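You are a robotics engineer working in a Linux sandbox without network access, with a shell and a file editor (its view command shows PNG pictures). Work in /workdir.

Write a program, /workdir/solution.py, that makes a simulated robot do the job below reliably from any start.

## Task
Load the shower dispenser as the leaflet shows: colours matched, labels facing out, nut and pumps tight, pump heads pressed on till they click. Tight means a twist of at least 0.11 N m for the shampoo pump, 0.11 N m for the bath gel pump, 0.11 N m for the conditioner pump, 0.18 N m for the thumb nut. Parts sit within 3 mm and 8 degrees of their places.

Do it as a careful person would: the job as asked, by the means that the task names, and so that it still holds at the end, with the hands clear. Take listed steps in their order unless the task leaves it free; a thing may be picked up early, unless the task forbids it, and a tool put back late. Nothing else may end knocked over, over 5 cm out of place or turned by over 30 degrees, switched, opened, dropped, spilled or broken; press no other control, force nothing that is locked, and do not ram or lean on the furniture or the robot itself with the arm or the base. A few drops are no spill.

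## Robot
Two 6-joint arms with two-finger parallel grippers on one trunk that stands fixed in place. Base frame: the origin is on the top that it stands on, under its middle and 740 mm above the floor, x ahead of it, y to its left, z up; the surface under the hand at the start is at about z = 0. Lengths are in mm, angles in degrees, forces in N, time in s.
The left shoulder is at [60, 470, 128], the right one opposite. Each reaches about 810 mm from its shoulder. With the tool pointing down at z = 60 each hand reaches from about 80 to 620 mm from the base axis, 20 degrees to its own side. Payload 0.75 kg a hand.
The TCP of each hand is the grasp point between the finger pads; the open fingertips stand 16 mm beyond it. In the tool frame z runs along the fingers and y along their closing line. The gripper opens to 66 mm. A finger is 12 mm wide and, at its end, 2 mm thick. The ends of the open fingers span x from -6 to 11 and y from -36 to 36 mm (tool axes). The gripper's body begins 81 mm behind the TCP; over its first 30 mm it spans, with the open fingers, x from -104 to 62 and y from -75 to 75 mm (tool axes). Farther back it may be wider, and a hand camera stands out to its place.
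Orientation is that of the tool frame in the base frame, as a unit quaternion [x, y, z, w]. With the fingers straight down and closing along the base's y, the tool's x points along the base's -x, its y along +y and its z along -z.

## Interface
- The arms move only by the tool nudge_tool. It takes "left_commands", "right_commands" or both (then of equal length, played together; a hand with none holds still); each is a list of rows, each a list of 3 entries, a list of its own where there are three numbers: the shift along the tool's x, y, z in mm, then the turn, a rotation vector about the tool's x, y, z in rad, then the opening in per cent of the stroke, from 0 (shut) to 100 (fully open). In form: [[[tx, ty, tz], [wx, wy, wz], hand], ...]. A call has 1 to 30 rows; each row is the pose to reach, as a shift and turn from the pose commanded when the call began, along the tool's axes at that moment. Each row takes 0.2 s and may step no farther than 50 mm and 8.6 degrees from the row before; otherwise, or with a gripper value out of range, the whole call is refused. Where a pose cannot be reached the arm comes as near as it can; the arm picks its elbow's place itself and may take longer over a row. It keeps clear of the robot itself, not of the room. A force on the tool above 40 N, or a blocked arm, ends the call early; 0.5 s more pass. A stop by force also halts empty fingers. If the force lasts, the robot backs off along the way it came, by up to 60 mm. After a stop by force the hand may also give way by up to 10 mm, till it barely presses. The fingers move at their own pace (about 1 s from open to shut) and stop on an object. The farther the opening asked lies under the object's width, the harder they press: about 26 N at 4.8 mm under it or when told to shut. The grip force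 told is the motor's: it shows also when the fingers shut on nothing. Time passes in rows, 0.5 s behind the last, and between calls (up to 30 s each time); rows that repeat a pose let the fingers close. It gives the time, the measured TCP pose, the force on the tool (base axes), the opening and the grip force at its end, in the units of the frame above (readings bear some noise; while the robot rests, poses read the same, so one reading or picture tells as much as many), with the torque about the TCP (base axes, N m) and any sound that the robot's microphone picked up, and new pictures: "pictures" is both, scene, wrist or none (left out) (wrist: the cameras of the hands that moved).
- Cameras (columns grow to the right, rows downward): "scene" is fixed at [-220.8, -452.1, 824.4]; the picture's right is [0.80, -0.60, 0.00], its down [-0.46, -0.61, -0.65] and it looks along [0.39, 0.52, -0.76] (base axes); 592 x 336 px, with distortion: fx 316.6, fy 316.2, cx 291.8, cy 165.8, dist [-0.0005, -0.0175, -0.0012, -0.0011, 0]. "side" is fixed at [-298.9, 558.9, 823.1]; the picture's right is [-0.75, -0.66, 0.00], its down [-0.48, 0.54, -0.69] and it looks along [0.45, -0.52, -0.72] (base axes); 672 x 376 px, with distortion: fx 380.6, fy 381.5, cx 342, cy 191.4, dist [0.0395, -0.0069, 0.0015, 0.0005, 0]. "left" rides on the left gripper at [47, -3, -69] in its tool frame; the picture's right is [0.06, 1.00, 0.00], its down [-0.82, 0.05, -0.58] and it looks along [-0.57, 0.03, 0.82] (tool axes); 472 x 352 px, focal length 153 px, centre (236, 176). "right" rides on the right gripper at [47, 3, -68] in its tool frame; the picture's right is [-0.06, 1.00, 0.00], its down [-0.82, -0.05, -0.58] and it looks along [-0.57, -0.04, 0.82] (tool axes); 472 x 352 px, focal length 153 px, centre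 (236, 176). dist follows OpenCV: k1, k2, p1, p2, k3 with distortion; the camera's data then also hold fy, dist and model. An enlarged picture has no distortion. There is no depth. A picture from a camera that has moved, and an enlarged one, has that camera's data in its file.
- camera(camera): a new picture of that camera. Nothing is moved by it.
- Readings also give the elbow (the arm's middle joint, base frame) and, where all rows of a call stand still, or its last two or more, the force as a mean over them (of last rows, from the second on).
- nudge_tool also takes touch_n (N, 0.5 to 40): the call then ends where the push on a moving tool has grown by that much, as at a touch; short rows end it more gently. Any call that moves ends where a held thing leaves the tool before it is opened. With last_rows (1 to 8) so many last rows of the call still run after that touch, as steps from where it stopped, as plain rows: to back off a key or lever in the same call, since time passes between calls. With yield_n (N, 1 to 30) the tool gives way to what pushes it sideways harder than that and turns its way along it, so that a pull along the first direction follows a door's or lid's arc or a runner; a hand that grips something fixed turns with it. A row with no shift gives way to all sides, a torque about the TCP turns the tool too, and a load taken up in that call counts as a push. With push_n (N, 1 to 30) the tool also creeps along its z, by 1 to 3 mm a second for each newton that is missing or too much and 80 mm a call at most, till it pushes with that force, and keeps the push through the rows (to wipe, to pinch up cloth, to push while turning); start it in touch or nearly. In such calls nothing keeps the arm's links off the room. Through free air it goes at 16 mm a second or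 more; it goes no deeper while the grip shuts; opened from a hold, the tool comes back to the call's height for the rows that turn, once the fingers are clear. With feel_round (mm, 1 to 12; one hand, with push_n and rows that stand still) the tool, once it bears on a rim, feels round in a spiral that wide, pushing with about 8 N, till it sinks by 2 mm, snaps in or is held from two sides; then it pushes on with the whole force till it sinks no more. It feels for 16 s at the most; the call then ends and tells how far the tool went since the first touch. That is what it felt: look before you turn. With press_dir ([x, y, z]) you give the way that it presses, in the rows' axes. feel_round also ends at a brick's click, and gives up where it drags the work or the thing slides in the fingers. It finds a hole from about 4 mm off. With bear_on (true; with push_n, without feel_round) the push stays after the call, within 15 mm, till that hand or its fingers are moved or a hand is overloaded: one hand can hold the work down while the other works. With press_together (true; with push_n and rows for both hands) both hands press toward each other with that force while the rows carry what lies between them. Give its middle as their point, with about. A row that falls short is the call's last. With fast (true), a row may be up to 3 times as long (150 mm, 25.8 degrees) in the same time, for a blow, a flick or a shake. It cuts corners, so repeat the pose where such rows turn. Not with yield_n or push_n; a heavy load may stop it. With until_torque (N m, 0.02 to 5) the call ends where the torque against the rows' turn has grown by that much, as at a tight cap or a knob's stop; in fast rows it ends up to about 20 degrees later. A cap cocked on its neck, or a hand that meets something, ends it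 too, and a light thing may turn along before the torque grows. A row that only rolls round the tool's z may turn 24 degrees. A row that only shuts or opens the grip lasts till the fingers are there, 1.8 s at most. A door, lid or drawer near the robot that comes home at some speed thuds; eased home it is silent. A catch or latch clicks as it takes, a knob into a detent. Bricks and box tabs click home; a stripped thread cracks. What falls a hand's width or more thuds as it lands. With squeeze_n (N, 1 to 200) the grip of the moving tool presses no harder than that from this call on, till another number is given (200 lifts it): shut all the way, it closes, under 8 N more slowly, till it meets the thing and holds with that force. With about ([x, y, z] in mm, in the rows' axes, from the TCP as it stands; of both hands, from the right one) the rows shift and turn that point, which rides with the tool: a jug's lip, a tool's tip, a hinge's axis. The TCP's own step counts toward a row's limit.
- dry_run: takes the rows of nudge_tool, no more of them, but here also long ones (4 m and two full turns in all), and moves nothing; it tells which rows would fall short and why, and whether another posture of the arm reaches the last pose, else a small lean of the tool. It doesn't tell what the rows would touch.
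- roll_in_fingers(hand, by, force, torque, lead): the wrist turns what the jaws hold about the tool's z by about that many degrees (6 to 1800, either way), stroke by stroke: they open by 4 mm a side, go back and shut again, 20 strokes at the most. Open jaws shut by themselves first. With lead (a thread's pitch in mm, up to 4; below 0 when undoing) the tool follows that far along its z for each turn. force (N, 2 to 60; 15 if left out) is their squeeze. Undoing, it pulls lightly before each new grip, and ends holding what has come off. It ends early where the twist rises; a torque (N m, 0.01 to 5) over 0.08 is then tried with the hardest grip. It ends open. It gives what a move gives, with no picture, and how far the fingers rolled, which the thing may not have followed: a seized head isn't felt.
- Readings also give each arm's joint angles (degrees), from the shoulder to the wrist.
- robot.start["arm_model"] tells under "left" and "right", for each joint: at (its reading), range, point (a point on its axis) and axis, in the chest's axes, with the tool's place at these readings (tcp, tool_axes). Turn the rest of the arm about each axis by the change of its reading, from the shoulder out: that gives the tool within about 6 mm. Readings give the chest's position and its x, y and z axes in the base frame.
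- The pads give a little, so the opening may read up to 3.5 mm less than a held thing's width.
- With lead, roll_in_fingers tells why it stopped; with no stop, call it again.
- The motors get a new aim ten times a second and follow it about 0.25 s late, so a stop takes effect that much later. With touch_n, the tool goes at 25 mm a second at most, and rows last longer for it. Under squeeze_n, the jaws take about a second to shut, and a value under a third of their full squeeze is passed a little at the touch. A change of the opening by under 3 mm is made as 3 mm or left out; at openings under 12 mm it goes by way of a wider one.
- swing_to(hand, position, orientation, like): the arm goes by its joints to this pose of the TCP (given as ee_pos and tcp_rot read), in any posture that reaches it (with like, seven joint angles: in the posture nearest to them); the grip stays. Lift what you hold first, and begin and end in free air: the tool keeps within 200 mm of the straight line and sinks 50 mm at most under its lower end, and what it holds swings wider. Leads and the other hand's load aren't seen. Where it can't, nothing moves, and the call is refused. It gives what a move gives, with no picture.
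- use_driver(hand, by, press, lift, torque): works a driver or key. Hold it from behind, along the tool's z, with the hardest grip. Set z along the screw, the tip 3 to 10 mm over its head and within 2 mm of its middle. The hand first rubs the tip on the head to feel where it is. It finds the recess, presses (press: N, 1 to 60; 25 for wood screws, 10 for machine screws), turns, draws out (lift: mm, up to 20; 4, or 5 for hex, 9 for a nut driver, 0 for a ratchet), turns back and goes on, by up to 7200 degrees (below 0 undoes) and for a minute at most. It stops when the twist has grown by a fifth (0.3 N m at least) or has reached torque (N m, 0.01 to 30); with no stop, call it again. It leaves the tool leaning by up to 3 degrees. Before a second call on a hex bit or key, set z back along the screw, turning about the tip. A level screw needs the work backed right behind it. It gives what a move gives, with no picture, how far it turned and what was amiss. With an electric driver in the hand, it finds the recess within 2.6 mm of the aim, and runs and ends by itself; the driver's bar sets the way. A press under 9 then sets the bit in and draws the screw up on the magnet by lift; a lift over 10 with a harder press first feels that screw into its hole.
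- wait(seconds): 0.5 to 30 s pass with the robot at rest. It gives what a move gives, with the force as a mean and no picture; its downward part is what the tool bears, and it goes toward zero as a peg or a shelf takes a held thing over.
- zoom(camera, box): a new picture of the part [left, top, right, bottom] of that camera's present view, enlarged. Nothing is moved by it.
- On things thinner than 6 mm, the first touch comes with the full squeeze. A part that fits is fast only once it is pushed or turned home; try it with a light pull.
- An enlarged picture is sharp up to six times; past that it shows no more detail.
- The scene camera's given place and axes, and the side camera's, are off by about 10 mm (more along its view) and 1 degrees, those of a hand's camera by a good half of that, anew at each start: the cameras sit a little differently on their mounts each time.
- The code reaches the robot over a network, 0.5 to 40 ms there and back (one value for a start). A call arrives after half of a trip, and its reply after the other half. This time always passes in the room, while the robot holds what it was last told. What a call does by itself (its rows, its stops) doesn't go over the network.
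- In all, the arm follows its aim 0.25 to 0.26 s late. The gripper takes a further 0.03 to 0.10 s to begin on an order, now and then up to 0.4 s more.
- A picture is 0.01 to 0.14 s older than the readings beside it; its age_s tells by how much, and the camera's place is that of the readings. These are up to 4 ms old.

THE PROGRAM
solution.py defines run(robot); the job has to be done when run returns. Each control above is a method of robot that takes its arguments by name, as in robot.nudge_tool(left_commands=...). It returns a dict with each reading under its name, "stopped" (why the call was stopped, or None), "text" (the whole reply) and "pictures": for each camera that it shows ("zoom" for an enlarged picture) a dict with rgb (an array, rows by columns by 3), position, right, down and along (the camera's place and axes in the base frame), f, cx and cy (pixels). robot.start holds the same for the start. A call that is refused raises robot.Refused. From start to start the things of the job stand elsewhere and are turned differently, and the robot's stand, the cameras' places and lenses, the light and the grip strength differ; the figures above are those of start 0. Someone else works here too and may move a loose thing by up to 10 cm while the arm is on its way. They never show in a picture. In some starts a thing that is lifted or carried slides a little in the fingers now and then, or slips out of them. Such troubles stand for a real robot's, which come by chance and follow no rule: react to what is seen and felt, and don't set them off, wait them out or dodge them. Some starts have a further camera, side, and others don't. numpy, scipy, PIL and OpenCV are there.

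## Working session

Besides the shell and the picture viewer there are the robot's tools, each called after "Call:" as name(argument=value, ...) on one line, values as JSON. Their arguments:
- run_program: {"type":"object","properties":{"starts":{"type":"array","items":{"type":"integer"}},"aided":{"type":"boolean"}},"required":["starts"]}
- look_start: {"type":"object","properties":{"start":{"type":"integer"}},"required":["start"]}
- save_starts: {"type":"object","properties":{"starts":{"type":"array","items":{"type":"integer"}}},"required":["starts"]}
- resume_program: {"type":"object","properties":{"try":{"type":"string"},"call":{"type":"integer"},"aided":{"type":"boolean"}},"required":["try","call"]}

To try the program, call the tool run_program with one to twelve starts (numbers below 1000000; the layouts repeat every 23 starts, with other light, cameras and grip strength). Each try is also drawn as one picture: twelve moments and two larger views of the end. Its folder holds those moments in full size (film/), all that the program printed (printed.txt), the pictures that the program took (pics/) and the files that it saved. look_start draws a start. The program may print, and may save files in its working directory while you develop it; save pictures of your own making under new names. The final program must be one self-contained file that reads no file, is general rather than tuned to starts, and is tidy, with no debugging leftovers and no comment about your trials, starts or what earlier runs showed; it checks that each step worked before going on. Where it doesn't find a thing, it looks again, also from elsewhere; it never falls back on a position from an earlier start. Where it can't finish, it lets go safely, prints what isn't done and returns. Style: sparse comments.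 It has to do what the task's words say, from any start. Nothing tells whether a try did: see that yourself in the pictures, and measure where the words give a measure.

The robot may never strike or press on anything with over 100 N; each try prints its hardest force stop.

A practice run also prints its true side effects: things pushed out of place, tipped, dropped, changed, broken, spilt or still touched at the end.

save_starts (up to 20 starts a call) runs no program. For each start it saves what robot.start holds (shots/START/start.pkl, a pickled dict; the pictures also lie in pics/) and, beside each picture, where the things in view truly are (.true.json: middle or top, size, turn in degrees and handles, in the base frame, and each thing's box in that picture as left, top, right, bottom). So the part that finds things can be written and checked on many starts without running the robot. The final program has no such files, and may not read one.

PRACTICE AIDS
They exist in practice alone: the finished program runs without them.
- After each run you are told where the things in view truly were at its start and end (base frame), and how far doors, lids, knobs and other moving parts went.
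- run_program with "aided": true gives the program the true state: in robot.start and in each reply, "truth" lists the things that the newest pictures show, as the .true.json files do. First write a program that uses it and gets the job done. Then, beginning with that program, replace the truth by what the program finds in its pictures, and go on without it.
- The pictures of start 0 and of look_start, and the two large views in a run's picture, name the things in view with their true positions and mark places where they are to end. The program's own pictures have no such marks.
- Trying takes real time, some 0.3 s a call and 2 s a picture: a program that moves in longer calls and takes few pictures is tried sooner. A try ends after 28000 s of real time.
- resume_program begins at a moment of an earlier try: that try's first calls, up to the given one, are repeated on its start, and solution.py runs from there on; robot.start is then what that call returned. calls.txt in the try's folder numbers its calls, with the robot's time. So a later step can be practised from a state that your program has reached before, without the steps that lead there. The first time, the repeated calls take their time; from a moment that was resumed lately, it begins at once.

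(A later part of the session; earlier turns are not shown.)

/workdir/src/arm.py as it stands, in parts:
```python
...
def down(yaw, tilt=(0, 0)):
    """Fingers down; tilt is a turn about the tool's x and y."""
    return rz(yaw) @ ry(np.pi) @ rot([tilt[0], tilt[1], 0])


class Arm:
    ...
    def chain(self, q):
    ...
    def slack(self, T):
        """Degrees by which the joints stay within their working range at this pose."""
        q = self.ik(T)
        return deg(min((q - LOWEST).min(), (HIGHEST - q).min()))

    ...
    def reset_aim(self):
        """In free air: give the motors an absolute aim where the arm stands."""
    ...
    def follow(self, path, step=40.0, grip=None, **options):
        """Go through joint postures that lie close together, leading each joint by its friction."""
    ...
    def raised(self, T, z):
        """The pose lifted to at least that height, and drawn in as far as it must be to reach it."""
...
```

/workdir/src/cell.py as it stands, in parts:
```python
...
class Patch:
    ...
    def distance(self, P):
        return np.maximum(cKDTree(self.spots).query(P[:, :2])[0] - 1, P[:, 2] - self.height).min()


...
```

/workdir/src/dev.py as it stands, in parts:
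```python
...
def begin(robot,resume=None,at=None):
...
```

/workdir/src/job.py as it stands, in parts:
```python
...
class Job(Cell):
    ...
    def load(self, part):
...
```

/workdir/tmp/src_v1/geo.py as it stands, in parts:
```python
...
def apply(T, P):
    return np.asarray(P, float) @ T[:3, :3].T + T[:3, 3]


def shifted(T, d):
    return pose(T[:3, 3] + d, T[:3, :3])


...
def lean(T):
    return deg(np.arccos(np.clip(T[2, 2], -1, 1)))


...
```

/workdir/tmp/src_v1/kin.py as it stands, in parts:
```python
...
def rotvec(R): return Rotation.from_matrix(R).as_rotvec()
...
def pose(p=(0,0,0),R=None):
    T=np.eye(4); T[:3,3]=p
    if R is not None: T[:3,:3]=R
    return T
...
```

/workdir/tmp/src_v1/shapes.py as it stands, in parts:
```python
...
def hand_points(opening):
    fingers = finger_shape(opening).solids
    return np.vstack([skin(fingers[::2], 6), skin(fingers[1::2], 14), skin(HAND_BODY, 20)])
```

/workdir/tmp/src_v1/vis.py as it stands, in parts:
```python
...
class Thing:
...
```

```bash
cd /workdir; python - <<'E'
import pickle
c=pickle.load(open('runs/022_start10/calls.pkl','rb'))
for n,name,k,r in c:
    if n in(113,115,116,117): print(n,name,str(k)[:300],'\n',r['text'][:900],'\n')
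E
ls shots/10/pics; grep -n "keep\|clear of" -r tmp/*.py | head
```

```text
113 nudge_tool {'left_commands': [[[-17.025, -17.468, 11.02], [-0.001415, -0.000654, 0.074801], 87.87878787878788], [[-28.512, -36.701, 16.91], [0.002529, -0.019511, 0.147721], 87.87878787878788], [[-39.082, -57.915, 21.373], [0.008867, -0.042509, 0.220701], 87.87878787878788], [[-46.728, -80.311, 28.72], [0.01457 
 time_s: 106.9
left_ee_pos: [-34.8, -126.4, 136.4]
left_tcp_rot: [0.77, 0.613, -0.149, 0.097]
left_ft_force: [-0.4, -4.0, 3.9]
left_torque: [0.24, -0.08, 0.03]
left_opening: 57.9
left_gripper_force: 0.0
left_joint angles: [97.8, 39.0, 0.0, 51.0, 3.9, 69.9, -5.9]
left_elbow: [28.0, 237.1, 324.2]
right_ee_pos: [288.2, -454.0, 320.9]
right_tcp_rot: [-0.009, 1.0, -0.011, -0.002]
right_ft_force: [4.8, 0.9, 1.8]
right_torque: [-0.07, -0.19, -0.02]
right_opening: 65.9
right_gripper_force: 0.0
right_joint angles: [5.1, -21.8, 0.0, 94.0, -1.2, 108.1, 3.6]
right_elbow: [3.9, -474.8, 429.0]
left joints allow a turn about the tool's z of: [110.0, -170.0]
chest position: [-0.1, -0.1, 128.0]
chest axes: [[1.0, 0.0, 0.0], [0.0, 1.0, 0.0], [0.0, 0.0, 1.0]] 

115 nudge_tool {'left_commands': [[[-2.152, 3.281, -4.056], [-0.010112, -0.017212, -0.002313], 87.87878787878788]]} 
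 time_s: 107.7
left_ee_pos: [-30.8, -128.0, 135.3]
left_tcp_rot: [0.77, 0.612, -0.149, 0.1]
left_ft_force: [-2.0, -5.4, 2.8]
left_torque: [0.18, 0.02, -0.02]
left_opening: 57.9
left_gripper_force: 0.0
left_joint angles: [97.5, 39.0, 0.0, 51.3, 3.7, 69.4, -6.2]
left_elbow: [28.8, 237.1, 324.1]
right_ee_pos: [288.1, -454.0, 320.9]
right_tcp_rot: [-0.009, 1.0, -0.011, -0.002]
right_ft_force: [4.0, 0.8, 2.2]
right_torque: [-0.08, -0.2, -0.06]
right_opening: 65.9
right_gripper_force: 0.0
right_joint angles: [5.1, -21.8, 0.0, 94.0, -1.2, 108.1, 3.6]
right_elbow: [3.9, -474.8, 429.0]
left joints allow a turn about the tool's z of: [110.0, -170.0]
chest position: [-0.1, -0.1, 128.0]
chest axes: [[1.0, 0.0, 0.0], [0.0, 1.0, 0.0], [0.0, 0.0, 1.0]] 

116 zoom {'camera': 'left', 'box': [154.06, 40.83, 336.78, 177.1]} 
 2.58 times; it has an f, cx and cy of its own 

117 nudge_tool {'left_commands': [[[2.901, -0.515, 7.327], [0.000779, -0.002701, -0.001465], 87.87878787878788], [[7.458, -0.572, 19.178], [0.000139, -0.002084, -0.004369], 87.87878787878788], [[12.962, -0.592, 33.021], [-0.000247, 0.002149, -0.00744], 87.87878787878788]]} 
 time_s: 108.9
left_ee_pos: [-30.1, -127.3, 107.6]
left_tcp_rot: [0.768, 0.615, -0.15, 0.102]
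left_ft_force: [-1.4, -10.4, 2.2]
left_torque: [0.28, -0.13, -0.01]
left_opening: 57.9
left_gripper_force: 0.0
left_joint angles: [97.5, 39.0, 0.0, 56.6, 3.8, 63.8, -6.2]
left_elbow: [28.8, 237.1, 324.1]
left hand out of reach, approached as far as the arm can: row 3 (row 3: the arm would meet the robot's body; short by 9.0 mm and 0.0 degrees)
right_ee_pos: [288.0, -454.0, 320.8]
right_tcp_rot: [-0.009, 1.0, -0.011, -0.002]
right_ft_force: [2.8, 0.2, 1.9]
right_torque: [-0.09, -0.21, -0.03]
right_opening: 65.9
right_gripper_force: 0.1
right_joint angles: [5.1, -21.8, 0.0, 94.0, -1.2, 108.1, 3.6]
right_elbow: [3.9, -474.8, 429.0]
left joints allow a turn about the tool's z of: [120.0, -160.0]
chest position: [-0.1, -0.1, 128.0]
chest axes: [[1.0, 0.0, 0.0], [0.0, 1.0, 0.0], [0.0, 0.0, 1.0]] 

000_left.json
000_left.png
000_left.true.json
000_right.json
000_right.png
000_right.true.json
000_scene.json
000_scene.png
000_scene.true.json
000_side.json
000_side.png
000_side.true.json
tmp/joint.py:25:            w=w*np.exp(-.5*(off/(2.0 if it<iters-2 else 1.2))**2); w=w/(w.sum(1,keepdims=True)+.08)
```

View /workdir/runs/022_start10/film.png

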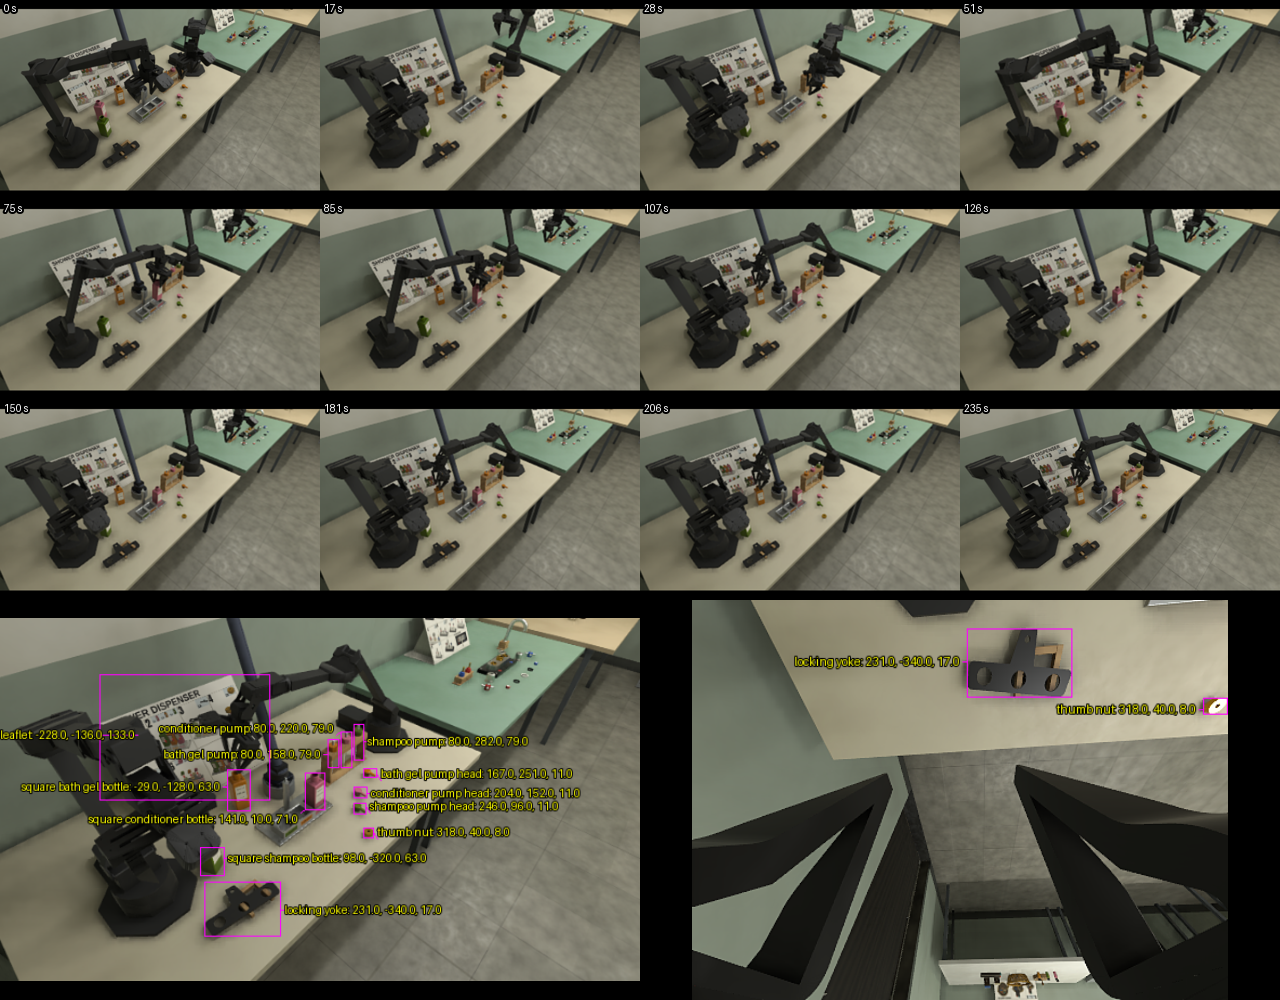

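```bash
cd /workdir; cat > solution.py <<'E'
import sys; sys.path.insert(0,'/workdir/src')
import dev
from dev import *
def run(robot):
    j=begin(robot); arm=j.arms[0]; rng=np.random.default_rng(0); out=[]
    for a in j.arms:
        a.reset_aim(); a.follow(a.arc(a.raised(a.T,300))); a.follow(a.arc(pose([290,450*a.side,320],down(0))))
    t0=time.time()
    while len(out)<700:
        arm=j.arms[len(out)%2]
        p=np.r_[rng.uniform(-90,170),rng.uniform(-200,170)*arm.side,0] if len(out)<560 else np.r_[rng.uniform(-150,330),rng.uniform(200,520)*arm.side,0]
        R=down(rng.uniform(-np.pi,np.pi),(0,rad(rng.choice([0,0,10,-10,20,-20,30,-30]))))
        Ts=[pose(p+[0,0,z],R) for z in range(260,9,-10)]; Ts=[T for T in Ts if arm.slack(T)>0]
        if len(Ts)<8: continue
        start=inv(arm.fk(arm.aim)); rows=[]
        way=arm.arc(Ts[0]); way=[arm.fk(way[int(k)]) for k in np.linspace(0,len(way)-1,5)[1:-1]]
        for T in way+Ts:
            D=start@T; rows.append([D[:3,3].round(2).tolist(),rotvec(D[:3,:3]).round(5).tolist(),100])
        try: r=robot.dry_run(**{arm.name+'_commands':rows})
        except robot.Refused as e: r={'text':'REFUSED '+str(e)}
        out.append((arm.name,Ts,r))
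    pickle.dump(out,open('dry.pkl','wb')); print(time.time()-t0)
E
```

```text
(no output)
```

Call:
run_program(starts=[10], aided=true)

```text
start 10: the program ran to its end; ended at 35 s after 706 calls; force stops 0; side effects: none; picture: runs/026_start10/film.png
truly, at the start (base frame, mm): square shampoo bottle middle [98.0, -320.0, 63.0], turned 116.0 degrees; square bath gel bottle middle [-29.0, -128.0, 63.0], turned 75.0 degrees; square conditioner bottle middle [-5.0, -273.0, 63.0], turned 124.0 degrees; locking yoke middle [231.0, -340.0, 17.0], turned 82.0 degrees; thumb nut middle [318.0, 40.0, 8.0], turned 126.0 degrees; shampoo pump middle [80.0, 282.0, 79.0], turned 90.0 degrees; bath gel pump middle [80.0, 158.0, 79.0], turned 90.0 degrees; conditioner pump middle [80.0, 220.0, 79.0], turned 90.0 degrees; shampoo pump head middle [246.0, 96.0, 11.0], turned 82.0 degrees; bath gel pump head middle [167.0, 251.0, 11.0], turned 88.0 degrees; conditioner pump head middle [204.0, 152.0, 11.0], turned 84.0 degrees
truly, at the end (base frame, mm): square shampoo bottle middle [98.0, -320.0, 63.0], turned 116.0 degrees; square bath gel bottle middle [-29.0, -128.0, 63.0], turned 75.0 degrees; square conditioner bottle middle [-5.0, -273.0, 63.0], turned 124.0 degrees; locking yoke middle [231.0, -340.0, 17.0], turned 82.0 degrees; thumb nut middle [318.0, 40.0, 8.0], turned 126.0 degrees; shampoo pump middle [80.0, 282.0, 79.0], turned 90.0 degrees; bath gel pump middle [80.0, 158.0, 79.0], turned 90.0 degrees; conditioner pump middle [80.0, 220.0, 79.0], turned 90.0 degrees; shampoo pump head middle [246.0, 96.0, 11.0], turned 82.0 degrees; bath gel pump head middle [167.0, 251.0, 11.0], turned 88.0 degrees; conditioner pump head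 middle [204.0, 152.0, 11.0], turned 84.0 degrees
269.98887157440186
```

```bash
cd /workdir; python - <<'E'
import pickle,re,collections
o=pickle.load(open('runs/026_start10/dry.pkl','rb'))
print(o[0][2].keys())
c=collections.Counter()
ex={}
for n,Ts,r in o:
    k=re.sub(r'[-\d.]+(, )?','',r['text'])[:200]; c[k]+=1; ex[k]=r
for k,v in c.most_common(14): print(v,str(ex[k])[:700],'\n')
E
```

```text
dict_keys(['stopped', 'text', 'every row is in reach', 'truth', 'pictures'])
272 {'stopped': None, 'text': 'every row is in reach', 'every row is in reach': '', 'truth': [{'name': 'square shampoo bottle', 'centre': [98.0, -320.0, 63.0], 'size': [42.0, 42.0, 126.0], 'yaw': 116.0, 'tilt': 0, 'foot_top_z': [0.0, 126.0]}, {'name': 'square bath gel bottle', 'centre': [-29.0, -128.0, 63.0], 'size': [42.0, 42.0, 126.0], 'yaw': 75.0, 'tilt': 0, 'foot_top_z': [0.0, 126.0]}, {'name': 'square conditioner bottle', 'centre': [-5.0, -273.0, 63.0], 'size': [42.0, 42.0, 126.0], 'yaw': 124.0, 'tilt': 0, 'foot_top_z': [0.0, 126.0]}, {'name': 'locking yoke', 'centre': [231.0, -340.0, 17.0], 'size': [176.0, 84.0, 5.0], 'yaw': 82.0, 'tilt': 0, 'foot_top_z': [14.0, 19.0]}, {'name': 'thumb nut 

81 {'stopped': None, 'text': "right hand would fall short: row 18, 19, 20, 21, 22, 23, 24, 25, 26 (row 18: the arm would meet the robot's body; short by 13.0 mm and 0.0 degrees; no clear posture reaches the last pose from here)", 'right hand would fall short': "row 18, 19, 20, 21, 22, 23, 24, 25, 26 (row 18: the arm would meet the robot's body; short by 13.0 mm and 0.0 degrees; no clear posture reaches the last pose from here)", 'truth': [{'name': 'square shampoo bottle', 'centre': [98.0, -320.0, 63.0], 'size': [42.0, 42.0, 126.0], 'yaw': 116.0, 'tilt': 0, 'foot_top_z': [0.0, 126.0]}, {'name': 'square bath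 gel bottle', 'centre': [-29.0, -128.0, 63.0], 'size': [42.0, 42.0, 126.0], 'yaw': 75.0, ' 

79 {'stopped': None, 'text': "left hand would fall short: row 19, 20, 21, 22, 23, 24, 25, 26, 27, 28, 29 (row 19: the arm would meet the robot's body; short by 5.0 mm and 0.0 degrees; no clear posture reaches the last pose from here)", 'left hand would fall short': "row 19, 20, 21, 22, 23, 24, 25, 26, 27, 28, 29 (row 19: the arm would meet the robot's body; short by 5.0 mm and 0.0 degrees; no clear posture reaches the last pose from here)", 'truth': [{'name': 'square shampoo bottle', 'centre': [98.0, -320.0, 63.0], 'size': [42.0, 42.0, 126.0], 'yaw': 116.0, 'tilt': 0, 'foot_top_z': [0.0, 126.0]}, {'name': 'square bath gel bottle', 'centre': [-29.0, -128.0, 63.0], 'size': [42.0, 42.0, 126.0], 'y 

59 {'stopped': None, 'text': "left hand would fall short: row 23, 24, 25, 26, 27, 28, 29 (row 23: the arm would meet the robot's body; short by 9.0 mm and 0.0 degrees; no clear posture reaches the last pose from here; it does with the tool turned by [21.0, 16.0, -15.0] degrees about the base axes)", 'left hand would fall short': "row 23, 24, 25, 26, 27, 28, 29 (row 23: the arm would meet the robot's body; short by 9.0 mm and 0.0 degrees; no clear posture reaches the last pose from here; it does with the tool turned by [21.0, 16.0, -15.0] degrees about the base axes)", 'truth': [{'name': 'square shampoo bottle', 'centre': [98.0, -320.0, 63.0], 'size': [42.0, 42.0, 126.0], 'yaw': 116.0, 'tilt': 0 

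53 {'stopped': None, 'text': "right hand would fall short: row 21, 22, 23, 24, 25, 26, 27, 28, 29 (row 21: the arm would meet the robot's body; short by 7.0 mm and 0.0 degrees; no clear posture reaches the last pose from here; it does with the tool turned by [-14.0, -2.0, 5.0] degrees about the base axes)", 'right hand would fall short': "row 21, 22, 23, 24, 25, 26, 27, 28, 29 (row 21: the arm would meet the robot's body; short by 7.0 mm and 0.0 degrees; no clear posture reaches the last pose from here; it does with the tool turned by [-14.0, -2.0, 5.0] degrees about the base axes)", 'truth': [{'name': 'square shampoo bottle', 'centre': [98.0, -320.0, 63.0], 'size': [42.0, 42.0, 126.0], 'yaw':  

41 {'stopped': None, 'text': 'left hand would fall short: row 4, 5, 6, 7, 8, 9, 10, 11, 12, 13, 14, 15, 16, 17, 18, 19, 20, 21, 22, 23, 24, 25, 26, 27, 28, 29 (row 4: joint 6 at its end (1 is at the shoulder); short by 9.0 mm and 40.0 degrees; another posture of the arm reaches the last pose)', 'left hand would fall short': 'row 4, 5, 6, 7, 8, 9, 10, 11, 12, 13, 14, 15, 16, 17, 18, 19, 20, 21, 22, 23, 24, 25, 26, 27, 28, 29 (row 4: joint 6 at its end (1 is at the shoulder); short by 9.0 mm and 40.0 degrees; another posture of the arm reaches the last pose)', 'truth': [{'name': 'square shampoo bottle', 'centre': [98.0, -320.0, 63.0], 'size': [42.0, 42.0, 126.0], 'yaw': 116.0, 'tilt': 0, 'foot_to 

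35 {'stopped': None, 'text': 'right hand would fall short: row 4, 5, 6, 7, 8, 9, 10, 11, 12, 13, 14, 15, 16, 17, 18, 19, 20, 21, 22, 23, 24, 25, 26, 27, 28, 29 (row 4: joint 6 at its end (1 is at the shoulder); short by 44.0 mm and 105.0 degrees; another posture of the arm reaches the last pose)', 'right hand would fall short': 'row 4, 5, 6, 7, 8, 9, 10, 11, 12, 13, 14, 15, 16, 17, 18, 19, 20, 21, 22, 23, 24, 25, 26, 27, 28, 29 (row 4: joint 6 at its end (1 is at the shoulder); short by 44.0 mm and 105.0 degrees; another posture of the arm reaches the last pose)', 'truth': [{'name': 'square shampoo bottle', 'centre': [98.0, -320.0, 63.0], 'size': [42.0, 42.0, 126.0], 'yaw': 116.0, 'tilt': 0, 'f 

32 {'stopped': None, 'text': 'left hand would fall short: row 3, 4, 5, 6, 7, 8, 9, 10, 11, 12, 13, 14, 15, 16, 17, 18, 19, 20, 21, 22, 23, 24, 25, 26, 27, 28, 29 (row 3: joint 6 at its end (1 is at the shoulder); short by 47.0 mm and 65.0 degrees; no clear posture reaches the last pose from here)', 'left hand would fall short': 'row 3, 4, 5, 6, 7, 8, 9, 10, 11, 12, 13, 14, 15, 16, 17, 18, 19, 20, 21, 22, 23, 24, 25, 26, 27, 28, 29 (row 3: joint 6 at its end (1 is at the shoulder); short by 47.0 mm and 65.0 degrees; no clear posture reaches the last pose from here)', 'truth': [{'name': 'square shampoo bottle', 'centre': [98.0, -320.0, 63.0], 'size': [42.0, 42.0, 126.0], 'yaw': 116.0, 'tilt': 0,  

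16 {'stopped': None, 'text': 'right hand would fall short: row 3, 4, 5, 6, 7, 8, 9, 10, 11, 12, 13, 14, 15, 16, 17, 18, 19, 20, 21, 22, 23, 24, 25, 26, 27, 28, 29 (row 3: joint 6 at its end (1 is at the shoulder); short by 34.0 mm and 102.0 degrees; no clear posture reaches the last pose from here; it does with the tool turned by [-28.0, -9.0, -4.0] degrees about the base axes)', 'right hand would fall short': 'row 3, 4, 5, 6, 7, 8, 9, 10, 11, 12, 13, 14, 15, 16, 17, 18, 19, 20, 21, 22, 23, 24, 25, 26, 27, 28, 29 (row 3: joint 6 at its end (1 is at the shoulder); short by 34.0 mm and 102.0 degrees; no clear posture reaches the last pose from here; it does with the tool turned by [-28.0, -9.0, - 

15 {'stopped': None, 'text': 'right hand would fall short: row 3, 4, 5, 6, 7, 8, 9, 10, 11, 12, 13, 14, 15, 16, 17, 18, 19, 20, 21, 22, 23, 24, 25, 26, 27, 28, 29 (row 3: joint 6 at its end (1 is at the shoulder); short by 58.0 mm and 99.0 degrees; no clear posture reaches the last pose from here)', 'right hand would fall short': 'row 3, 4, 5, 6, 7, 8, 9, 10, 11, 12, 13, 14, 15, 16, 17, 18, 19, 20, 21, 22, 23, 24, 25, 26, 27, 28, 29 (row 3: joint 6 at its end (1 is at the shoulder); short by 58.0 mm and 99.0 degrees; no clear posture reaches the last pose from here)', 'truth': [{'name': 'square shampoo bottle', 'centre': [98.0, -320.0, 63.0], 'size': [42.0, 42.0, 126.0], 'yaw': 116.0, 'tilt': 0 

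10 {'stopped': None, 'text': 'left hand would fall short: row 4, 5, 6, 7, 8, 9, 10, 11, 12, 13, 14, 15, 16, 17, 18, 19, 20, 21, 22, 23, 24, 25, 26 (row 4: joint 6 at its end (1 is at the shoulder); short by 5.0 mm and 9.0 degrees; no clear posture reaches the last pose from here; it does with the tool turned by [19.0, 23.0, 0.0] degrees about the base axes)', 'left hand would fall short': 'row 4, 5, 6, 7, 8, 9, 10, 11, 12, 13, 14, 15, 16, 17, 18, 19, 20, 21, 22, 23, 24, 25, 26 (row 4: joint 6 at its end (1 is at the shoulder); short by 5.0 mm and 9.0 degrees; no clear posture reaches the last pose from here; it does with the tool turned by [19.0, 23.0, 0.0] degrees about the base axes)', 'truth 

5 {'stopped': None, 'text': "left hand would fall short: row 4, 5, 6, 7, 8, 9, 10, 11, 12, 13, 14, 15, 16, 17, 18, 19, 20, 21, 22, 23, 24, 25, 26, 27, 28, 29 (row 4: the arm would meet the robot's body; short by 11.0 mm and 1.0 degrees; another posture of the arm reaches the last pose)", 'left hand would fall short': "row 4, 5, 6, 7, 8, 9, 10, 11, 12, 13, 14, 15, 16, 17, 18, 19, 20, 21, 22, 23, 24, 25, 26, 27, 28, 29 (row 4: the arm would meet the robot's body; short by 11.0 mm and 1.0 degrees; another posture of the arm reaches the last pose)", 'truth': [{'name': 'square shampoo bottle', 'centre': [98.0, -320.0, 63.0], 'size': [42.0, 42.0, 126.0], 'yaw': 116.0, 'tilt': 0, 'foot_top_z': [0.0,  

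2 {'stopped': None, 'text': "right hand would fall short: row 4, 5, 6, 7, 8, 9, 10, 11, 12 (row 4: the arm would meet the robot's body; short by 135.0 mm and 9.0 degrees; another posture of the arm reaches the last pose)", 'right hand would fall short': "row 4, 5, 6, 7, 8, 9, 10, 11, 12 (row 4: the arm would meet the robot's body; short by 135.0 mm and 9.0 degrees; another posture of the arm reaches the last pose)", 'truth': [{'name': 'square shampoo bottle', 'centre': [98.0, -320.0, 63.0], 'size': [42.0, 42.0, 126.0], 'yaw': 116.0, 'tilt': 0, 'foot_top_z': [0.0, 126.0]}, {'name': 'square bath gel bottle', 'centre': [-29.0, -128.0, 63.0], 'size': [42.0, 42.0, 126.0], 'yaw': 75.0, 'tilt': 0, 'f 
```

```bash
cd /workdir; cat > tmp/dry.py <<'E'
import sys; sys.path.insert(0,'/workdir/src')
import pickle,re
from job import *
np.set_printoptions(suppress=True,linewidth=200,precision=1)
o=pickle.load(open('runs/026_start10/dry.pkl','rb'))
st=pickle.load(open('shots/10/start.pkl','rb')); rb=SimpleNamespace(start=st); arms={n:Arm(rb,n) for n in('left','right')}
B,OK=[],[]
for n,Ts,r in o:
    t=r['text']
    if t.startswith('every'): OK+=[(n,T) for T in Ts[::-3]]; continue
    m=re.search(r"\(row (\d+): the arm would meet the robot's body; short by ([\d.]+)",t)
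    if m and int(m[1])>5:
        k=int(m[1])-4; B.append((n,shifted(Ts[k],[0,0,float(m[2])]))); OK+=[(n,T) for T in Ts[:k-1][::-3]]
print(len(B),len(OK))
P=hand_points(66)
pickle.dump((B,OK),open('tmp/dry2.pkl','wb'))
S=Thing(STAND,pose())
for name,L in ('boundary',B),('ok',OK):
    d=np.array([S.distance(apply(T,P)) for n,T in L]); print(name,np.percentile(d,[0,2,10,25,50,75,90,98,100]))
for n,T in B[:40]:
    Q=apply(T,P); d=STAND.distance(Q); i=d.argmin(); print(n,T[:3,3],'lean %.0f'%(180-lean(T)),'d %.0f'%d[i],'hand',P[i],'world',Q[i])
E
python tmp/dry.py
```

```text
172 3100
boundary [-28.  -17.9  -9.   -5.3  -1.5   6.2  19.9  30.3  30.9]
ok [-21.   -2.3  10.6  30.   30.3  38.3  80.4 139.5 219. ]
right [ 88.2 -40.7  44. ] lean 20 d 7 hand [-20.  72. -70.] world [ 19.6 -18.3 116.6]
right [64.5 75.  38. ] lean 10 d 2 hand [ 20. -72. -70.] world [ 13.3  23.8 110.4]
left [-30.9  30.6 239. ] lean 30 d -3 hand [-2.7 33.  16. ] world [-23.2  -3.1 226.5]
right [ 50.1  36.2 109. ] lean 20 d 0 hand [-2.7 34.5 16. ] world [28.4  8.2 94.9]
left [100.3  27.3  73. ] lean 0 d -6 hand [-110.     7.3  -95. ] world [ -6.6   0.6 168. ]
left [  56.2 -104.2   20. ] lean 30 d 8 hand [ 20. -54. -92.] world [  5.6 -38.2  89.7]
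left [109.6  11.2  14. ] lean 10 d 1 hand [-78. -22. -95.] world [ 19.8 -22.4  94. ]
left [ 20.2  16.9 177. ] lean 10 d -5 hand [-62. -22. -95.] world [-50.8 -21.3 259.8]
left [105.8 -37.5  15. ] lean 10 d 8 hand [ 20.  72. -70.] world [40.8  6.9 80.5]
left [ 78.   26.2 232. ] lean 20 d -7 hand [-110.  -22.  -95.] world [-53.4 -14.8 283.6]
right [59.3 54.2 51. ] lean 0 d 7 hand [-21.1  45.5 -42. ] world [36.   9.7 93. ]
left [ 45.2 -42.1 120. ] lean 10 d 4 hand [-21.1 -45.5 -42. ] world [  6.5  -5.1 157.7]
right [ 60.1   1.7 121. ] lean 0 d 1 hand [ 22.4  55.  -42. ] world [  1.    7.9 163. ]
left [69.7 56.8 44. ] lean 10 d -11 hand [ 62.  -8. -63.] world [11.9 13.1 95.3]
right [  3.9 -13.5 184. ] lean 10 d -9 hand [ 62.   8. -63.] world [-46.9 -14.3 256.8]
left [  2.4  35.8 107. ] lean 20 d -12 hand [ 62.   8. -63.] world [-21.3   6.7 187.4]
right [ 10.7 -30.8 220. ] lean 20 d -3 hand [ 7.5 34.5 16. ] world [-18.6  -8.8 207.5]
left [ 68.8 -58.3  61. ] lean 20 d 12 hand [ 8.5 36.7 11. ] world [ 43.3 -29.5  53.6]
right [108.2 -27.2  25. ] lean 20 d -1 hand [ 20. -72. -92.] world [ 21.3 -14.7 104.6]
left [ 22.4 -10.5 241. ] lean 0 d -3 hand [-20. -72. -70.] world [-52.1  -4.8 311. ]
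left [ 64.5  67.3 152. ] lean 20 d -4 hand [-94. -22. -95.] world [-25.6 -16.1 209.1]
left [ 26.4 -49.6 241. ] lean 30 d -7 hand [ 20. -72. -92.] world [-63.1 -15.2 310.7]
left [ 10.3  26.1 215. ] lean 10 d -6 hand [ 29.4  36.1 -42. ] world [-39.2  13.6 251.3]
left [ 36.1  62.2 132. ] lean 0 d -4 hand [-20. -72. -70.] world [-21.4  14.5 202. ]
right [ 21.  -30.7 144. ] lean 0 d -13 hand [ 62.  -8. -63.] world [-29.1   6.7 207. ]
left [ 83.9 -41.1  50. ] lean 20 d 10 hand [ -8.8 -47.6 -14. ] world [ 45.5 -12.7  66.2]
left [-25.7  98.4  28. ] lean 0 d 3 hand [-20. -72. -92.] world [-28.4  23.7 120. ]
right [32.2 79.4 22. ] lean 0 d -6 hand [ 62.   8. -63.] world [18.1 18.5 85. ]
right [ 34.6  -3.2 219. ] lean 10 d -2 hand [ 20. -72. -70.] world [-43.3   8.1 284.5]
right [105.7  16.6  41. ] lean 20 d -2 hand [-20.  72. -70.] world [22.1 12.1 99.9]
left [ 72.8 -16.1  96. ] lean 20 d -2 hand [ -6.7 -72.  -70. ] world [ -5.3 -16.4 159.5]
right [ -2.5 -82.8 136. ] lean 10 d -3 hand [-110.   22.  -95.] world [-32.3   6.8 248.7]
right [ 21.5  -9.9 118. ] lean 10 d -11 hand [ 29.4 -36.1 -42. ] world [-20.3 -14.8 164.5]
left [ 10.8 101.3  62. ] lean 30 d -11 hand [-62. -22. -95.] world [  6.3  -2.2 113.3]
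right [93.6 -1.8 59. ] lean 30 d -7 hand [ 62.  -8. -63.] world [11.4 22.1 82.6]
right [ 86.9 -61.3  34. ] lean 20 d 5 hand [  6.7  72.  -70. ] world [ 29.1 -14.9 102.1]
right [  2.8 -10.3 136. ] lean 20 d -16 hand [ 62.   8. -63.] world [-34.1  -3.1 216.4]
left [ 45.9  74.6 106. ] lean 30 d -5 hand [  22.  -30. -200.] world [-65.   21.9 268.2]
right [ -45.1 -104.8  139. ] lean 10 d -5 hand [-78.  22. -95.] world [-25.9 -10.8 219. ]
left [ -0.3   7.1 225. ] lean 20 d -8 hand [-110.    -7.3  -95. ] world [-71.6   4.8 351.9]
```

```bash
cd /workdir; cat > tmp/dry3.py <<'E'
import sys; sys.path.insert(0,'/workdir/src')
import pickle,re
from job import *
np.set_printoptions(suppress=True,linewidth=200,precision=0)
B,OK=pickle.load(open('tmp/dry2.pkl','rb'))
st=pickle.load(open('shots/10/start.pkl','rb')); rb=SimpleNamespace(start=st); arms={n:Arm(rb,n) for n in('left','right')}
P=hand_points(66); S=Thing(STAND,pose())
def pole(Q):
    a,b=np.array([0,0,90.]),np.array([-177,0,600.]); u=np.clip((Q-a)@(b-a)/((b-a)@(b-a)),0,1); return norm(Q-a-u[:,None]*(b-a),axis=1)-28
def fore(n,T):
    a=arms[n]; q=a.ik(T); _,_,pv=a.chain(q); Q=np.linspace(pv[2],pv[3],31); d=pole(Q); Q2=np.linspace(pv[3],pv[3]+110*T[:3,2],12); return d.min(),d.argmin(),pole(Q2).min(),deg(q)
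for n,T in B+[('left',pose([-30.1,-127.3,107.6],Rotation.from_quat([0.768, 0.615, -0.15, 0.102]).as_matrix()))]:
    d=S.distance(apply(T,P))
    if d>10: print(n,T[:3,3],'d %.0f'%d,'fore %.0f at %d wrist %.0f'%fore(n,T)[:3],fore(n,T)[3])
f=np.array([fore(n,T)[:3] for n,T in OK]); print(np.sort(f[:,0])[:40]); print(f[np.argsort(f[:,0])[:40],1]); print(np.sort(f[:,2])[:20])
E
python tmp/dry3.py
```

```text
left [ 69. -58.  61.] d 12 fore 147 at 26 wrist 91 [82. 35. 73. 21. 68. 98.]
left [ 84. -41.  50.] d 10 fore 142 at 30 wrist 86 [ 82.  28.  87.  19.  53. -59.]
right [-50. 136.  81.] d 15 fore 40 at 26 wrist 50 [ 96.  39.  65.  18.  51. -36.]
right [-16. 133.  64.] d 30 fore 41 at 20 wrist 91 [ 95.  54.  35.   5.  83. -32.]
left [  4. -98.  64.] d 17 fore 43 at 21 wrist 73 [96. 51. 40.  0. 89. -9.]
left [ 68. 294.  61.] d 21 fore 344 at 30 wrist 304 [120. -36. 161. -37.  52.  95.]
left [ 45. 298.  31.] d 30 fore 264 at 30 wrist 264 [115. -14. 149. -21.  57. -46.]
right [ 185. -372.   86.] d 22 fore 415 at 30 wrist 396 [ 38. -33. 148.   0.  65. -76.]
right [ -48. -399.  115.] d 30 fore 367 at 30 wrist 367 [152. -35. 144.  -4.  81. -20.]
right [  90. -480.  204.] d 23 fore 432 at 30 wrist 432 [ 50. -58. 137.  -9. 118. -28.]
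right [ 245. -468.   47.] d 26 fore 433 at 30 wrist 433 [ 28. -35. 164. -40.  41.  85.]
left [237. 395.  14.] d 30 fore 483 at 0 wrist 475 [  -6.   -6.  151.   37.   52. -136.]
right [ 237. -478.   46.] d 31 fore 460 at 0 wrist 490 [  7. -27. 154. -12.  49.  67.]
left [-43. 423. 114.] d 12 fore 396 at 30 wrist 395 [155. -47. 149.  -0.  78. 145.]
right [ 194. -444.  100.] d 15 fore 427 at 0 wrist 508 [-21. -25. 146.  21.  82.  39.]
left [136. 267.  31.] d 24 fore 351 at 30 wrist 302 [ 58. -22. 156.  24.  32. 123.]
right [ 165. -345.   65.] d 30 fore 430 at 30 wrist 382 [ 31. -20. 146.  17.  67.  44.]
left [201. 508.  87.] d 20 fore 411 at 0 wrist 525 [-15. -36. 149.  -0.  67. 127.]
left [-101.  382.   69.] d 30 fore 355 at 30 wrist 355 [151. -25. 146.  -0.  59.  75.]
right [ 112. -331.   87.] d 20 fore 410 at 30 wrist 356 [ 37. -23. 147.  24.  77.  43.]
left [-11. 389. 115.] d 14 fore 394 at 30 wrist 374 [128. -59. 153.   2.  76. 171.]
right [ 244. -478.   19.] d 30 fore 465 at 0 wrist 487 [  7. -19. 155. -14.  41.  76.]
left [ -5. 362. 108.] d 30 fore 311 at 30 wrist 311 [135. -28. 143.  -9.  84. -23.]
right [  -1. -336.   19.] d 23 fore 311 at 30 wrist 308 [114. -25. 158.   0.  46.  -3.]
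right [ 170. -383.   97.] d 30 fore 443 at 29 wrist 409 [ 29. -23. 141.   7.  81.  17.]
left [-70. 426. 115.] d 30 fore 392 at 30 wrist 392 [165. -24. 138.  -2.  86.  -6.]
left [ -30. -127.  108.] d 14 fore 39 at 25 wrist 55 [97. 39. 57.  4. 64. -6.]
[20. 21. 22. 23. 24. 25. 27. 29. 30. 30. 32. 33. 33. 33. 34. 38. 38. 38. 38. 39. 39. 40. 42. 42. 43. 43. 43. 43. 44. 44. 44. 44. 44. 45. 45. 46. 46. 46. 47. 48.]
[30. 30. 30. 30. 30. 30. 30. 28. 30. 30. 30. 30. 30. 30. 30. 30. 30. 28. 30. 20. 30. 30. 23. 26. 30. 30. 30. 30. 24. 30. 20. 21. 30. 30. 30. 21. 20. 30. 28. 27.]
[20. 21. 22. 23. 24. 25. 27. 30. 30. 32. 33. 33. 33. 34. 34. 35. 38. 38. 38. 39.]
```

```bash
cd /workdir; cat > tmp/dry4.py <<'E'
import sys; sys.path.insert(0,'/workdir/src')
import pickle,re
from job import *
np.set_printoptions(suppress=True,linewidth=200,precision=0)
B,OK=pickle.load(open('tmp/dry2.pkl','rb'))
st=pickle.load(open('shots/10/start.pkl','rb')); rb=SimpleNamespace(start=st); arms={n:Arm(rb,n) for n in('left','right')}
P=hand_points(66); S=Thing(STAND,pose())
def up(n,T):
    a=arms[n]; q=a.ik(T); R=rz(-a.side*q[0])@ry(q[1]); Q=(apply(T,P)-a.shoulder)@R
    d=norm(Q-np.c_[0*Q[:,:2],np.clip(Q[:,2],0,300)],axis=1); i=d.argmin(); return d[i],Q[i],P[i]
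for n,T in B:
    if abs(T[1,3])>200:
        d=S.distance(apply(T,P)); print(n,T[:3,3],'d %.0f'%d,'upper %.0f'%up(n,T)[0],*up(n,T)[1:])
f=np.array([(up(n,T)[0],S.distance(apply(T,P))) for n,T in OK if abs(T[1,3])>200]); print(f[np.argsort(f[:,0])[:40]].T); print(f[np.argsort(f[:,1])[:40]].T)
E
python tmp/dry4.py
```

```text
left [ 68. 294.  61.] d 21 upper 83 [ 50.  57. -33.] [ 20.  72. -92.]
left [ 45. 298.  31.] d 30 upper 107 [ 98.  14. -38.] [ 20. -72. -81.]
left [ 88. 428. 148.] d -19 upper 45 [ 32. -28. -13.] [  7. -33.  16.]
left [139. 454. 114.] d -12 upper 42 [38. 16. 64.] [-110.   22.  -95.]
right [ 185. -372.   86.] d 22 upper 89 [ 86.  -2. -22.] [ 20.  72. -70.]
right [ -48. -399.  115.] d 30 upper 101 [ 93.  15. -36.] [ 26.  36. -33.]
right [  90. -480.  204.] d 23 upper 46 [46. -3. 46.] [ 7. 34. 16.]
right [ 245. -468.   47.] d 26 upper 99 [ 94. -23. -23.] [  22.  -30. -146.]
left [237. 395.  14.] d 30 upper 119 [104. -45. -36.] [-20. -72. -92.]
right [ 237. -478.   46.] d 31 upper 101 [ 87. -35. -38.] [ 20. -72. -92.]
left [-43. 423. 114.] d 12 upper 79 [ 70. -15. -34.] [-25.  36. -42.]
right [ 194. -444.  100.] d 15 upper 86 [ 75.  36. -24.] [ 19. -53. -33.]
left [120. 450. 153.] d -28 upper 30 [ 22.  -1. -21.] [ -3. -34.  16.]
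right [  14. -370.  139.] d -8 upper 58 [ 47. -33.  -7.] [ 19. -53. -33.]
left [113. 386. 124.] d -13 upper 52 [ 40.  18. -29.] [  8. -48. -14.]
right [  60. -505.  187.] d 6 upper 44 [ 43. -12.  20.] [  7. -33.  16.]
left [136. 267.  31.] d 24 upper 86 [ 74.  35. -28.] [-110.   22. -145.]
right [ 165. -345.   65.] d 30 upper 101 [ 97.   6. -25.] [ 20. -72. -70.]
left [ 25. 511. 164.] d -17 upper 31 [ 28.  10. -10.] [ -3. -34.  16.]
right [ -80. -469.  114.] d 3 upper 75 [ 73. -12.  -7.] [-20.  72. -70.]
left [201. 508.  87.] d 20 upper 87 [ 79. -28. -22.] [-20.  72. -70.]
left [-60. 451. 115.] d 5 upper 72 [ 59. -14. -38.] [ -2.  51. -28.]
left [177. 476. 129.] d -7 upper 55 [44. 34. 27.] [-20. -72. -70.]
right [ 190. -447.  104.] d 9 upper 75 [75.  0. -5.] [  7. -72. -70.]
right [ -22. -355.   92.] d -2 upper 61 [ 37.   6. -47.] [ 62.   8. -86.]
left [ 58. 384. 135.] d -21 upper 42 [ 35.   2. -23.] [13. 45. -9.]
left [-101.  382.   69.] d 30 upper 110 [104.  -1. -36.] [ 20.  72. -70.]
right [ 112. -331.   87.] d 20 upper 87 [84. 22. -4.] [ 20. -72. -70.]
right [ -96. -304.   60.] d -3 upper 60 [ 52.  -2. -29.] [-110.  -22. -145.]
left [-35. 426. 115.] d 4 upper 71 [ 60.  11. -36.] [ 20.  42. -23.]
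left [-11. 389. 115.] d 14 upper 43 [43. -8. 48.] [-110.   22.  -95.]
right [  -3. -518.  165.] d -1 upper 67 [44. 50. 13.] [-14. -36. -14.]
right [  33. -363.  106.] d -7 upper 59 [ 48.  28. -20.] [ 19. -53. -33.]
left [ 25. 376. 122.] d -14 upper 50 [ 39. -16. -27.] [-12.  50. -23.]
right [ 166. -352.   78.] d 5 upper 70 [ 42. -54. -14.] [ 20. -72. -92.]
left [ 67. 307.  79.] d 7 upper 72 [ 61. -34. -17.] [-20.  72. -92.]
right [ 244. -478.   19.] d 30 upper 107 [ 88. -29. -54.] [ 20. -72. -92.]
right [ 115. -361.  108.] d 0 upper 70 [ 67. -20.  16.] [-20. -72. -70.]
left [ -5. 362. 108.] d 30 upper 95 [ 87.  -4. -37.] [ 20. -42. -23.]
right [  55. -385.  126.] d -8 upper 55 [ 43.  -2. -34.] [ 8. 37. 11.]
right [  -1. -336.   19.] d 23 upper 88 [ 67.   4. -56.] [ 62.   8. -86.]
right [ 170. -383.   97.] d 30 upper 114 [105.  -7. -46.] [ 22. -36. -23.]
left [-70. 426. 115.] d 30 upper 119 [119.   4.  21.] [ 62.  -8. -63.]
right [  18. -441.  155.] d -24 upper 32 [ 29. -10. -11.] [  7. -33.  16.]
right [   6. -407.  133.] d -10 upper 44 [43.  4.  4.] [ 62.  -8. -63.]
[[ 33.  41.  43.  49.  49.  50.  53.  54.  54.  54.  55.  56.  58.  59.  61.  62.  63.  63.  63.  63.  63.  64.  65.  67.  69.  70.  72.  72.  73.  73.  74.  74.  75.  76.  76.  77.  78.  79.  79.
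   80.]
 [-21. -11.  -1. -15. -16.  -5. -14.  -8.   9.  19.  -6.  17. -10.  31.  -3.  -2.  -5.  -1.  -5.  -1.  19.  -3.  10.  -2.  29.  -1.   2.   1.   5.   5.   5.   6.   7.   7.   6.  30.   5.   7.  11.
   30.]]
[[ 33.  49.  49.  53.  41.  58.  54.  55.  50.  63.  63.  64.  61.  67.  62.  70.  63.  43.  63.  72.  72.  73.  74.  78.  73.  76.  74.  75.  79.  76.  54.  65.  82.  80.  79.  81.  84.  86.  85.
   86.]
 [-21. -16. -15. -14. -11. -10.  -8.  -6.  -5.  -5.  -5.  -3.  -3.  -2.  -2.  -1.  -1.  -1.  -1.   1.   2.   5.   5.   5.   5.   6.   6.   7.   7.   7.   9.  10.  10.  11.  11.  11.  12.  12.  13.
   13.]]
```

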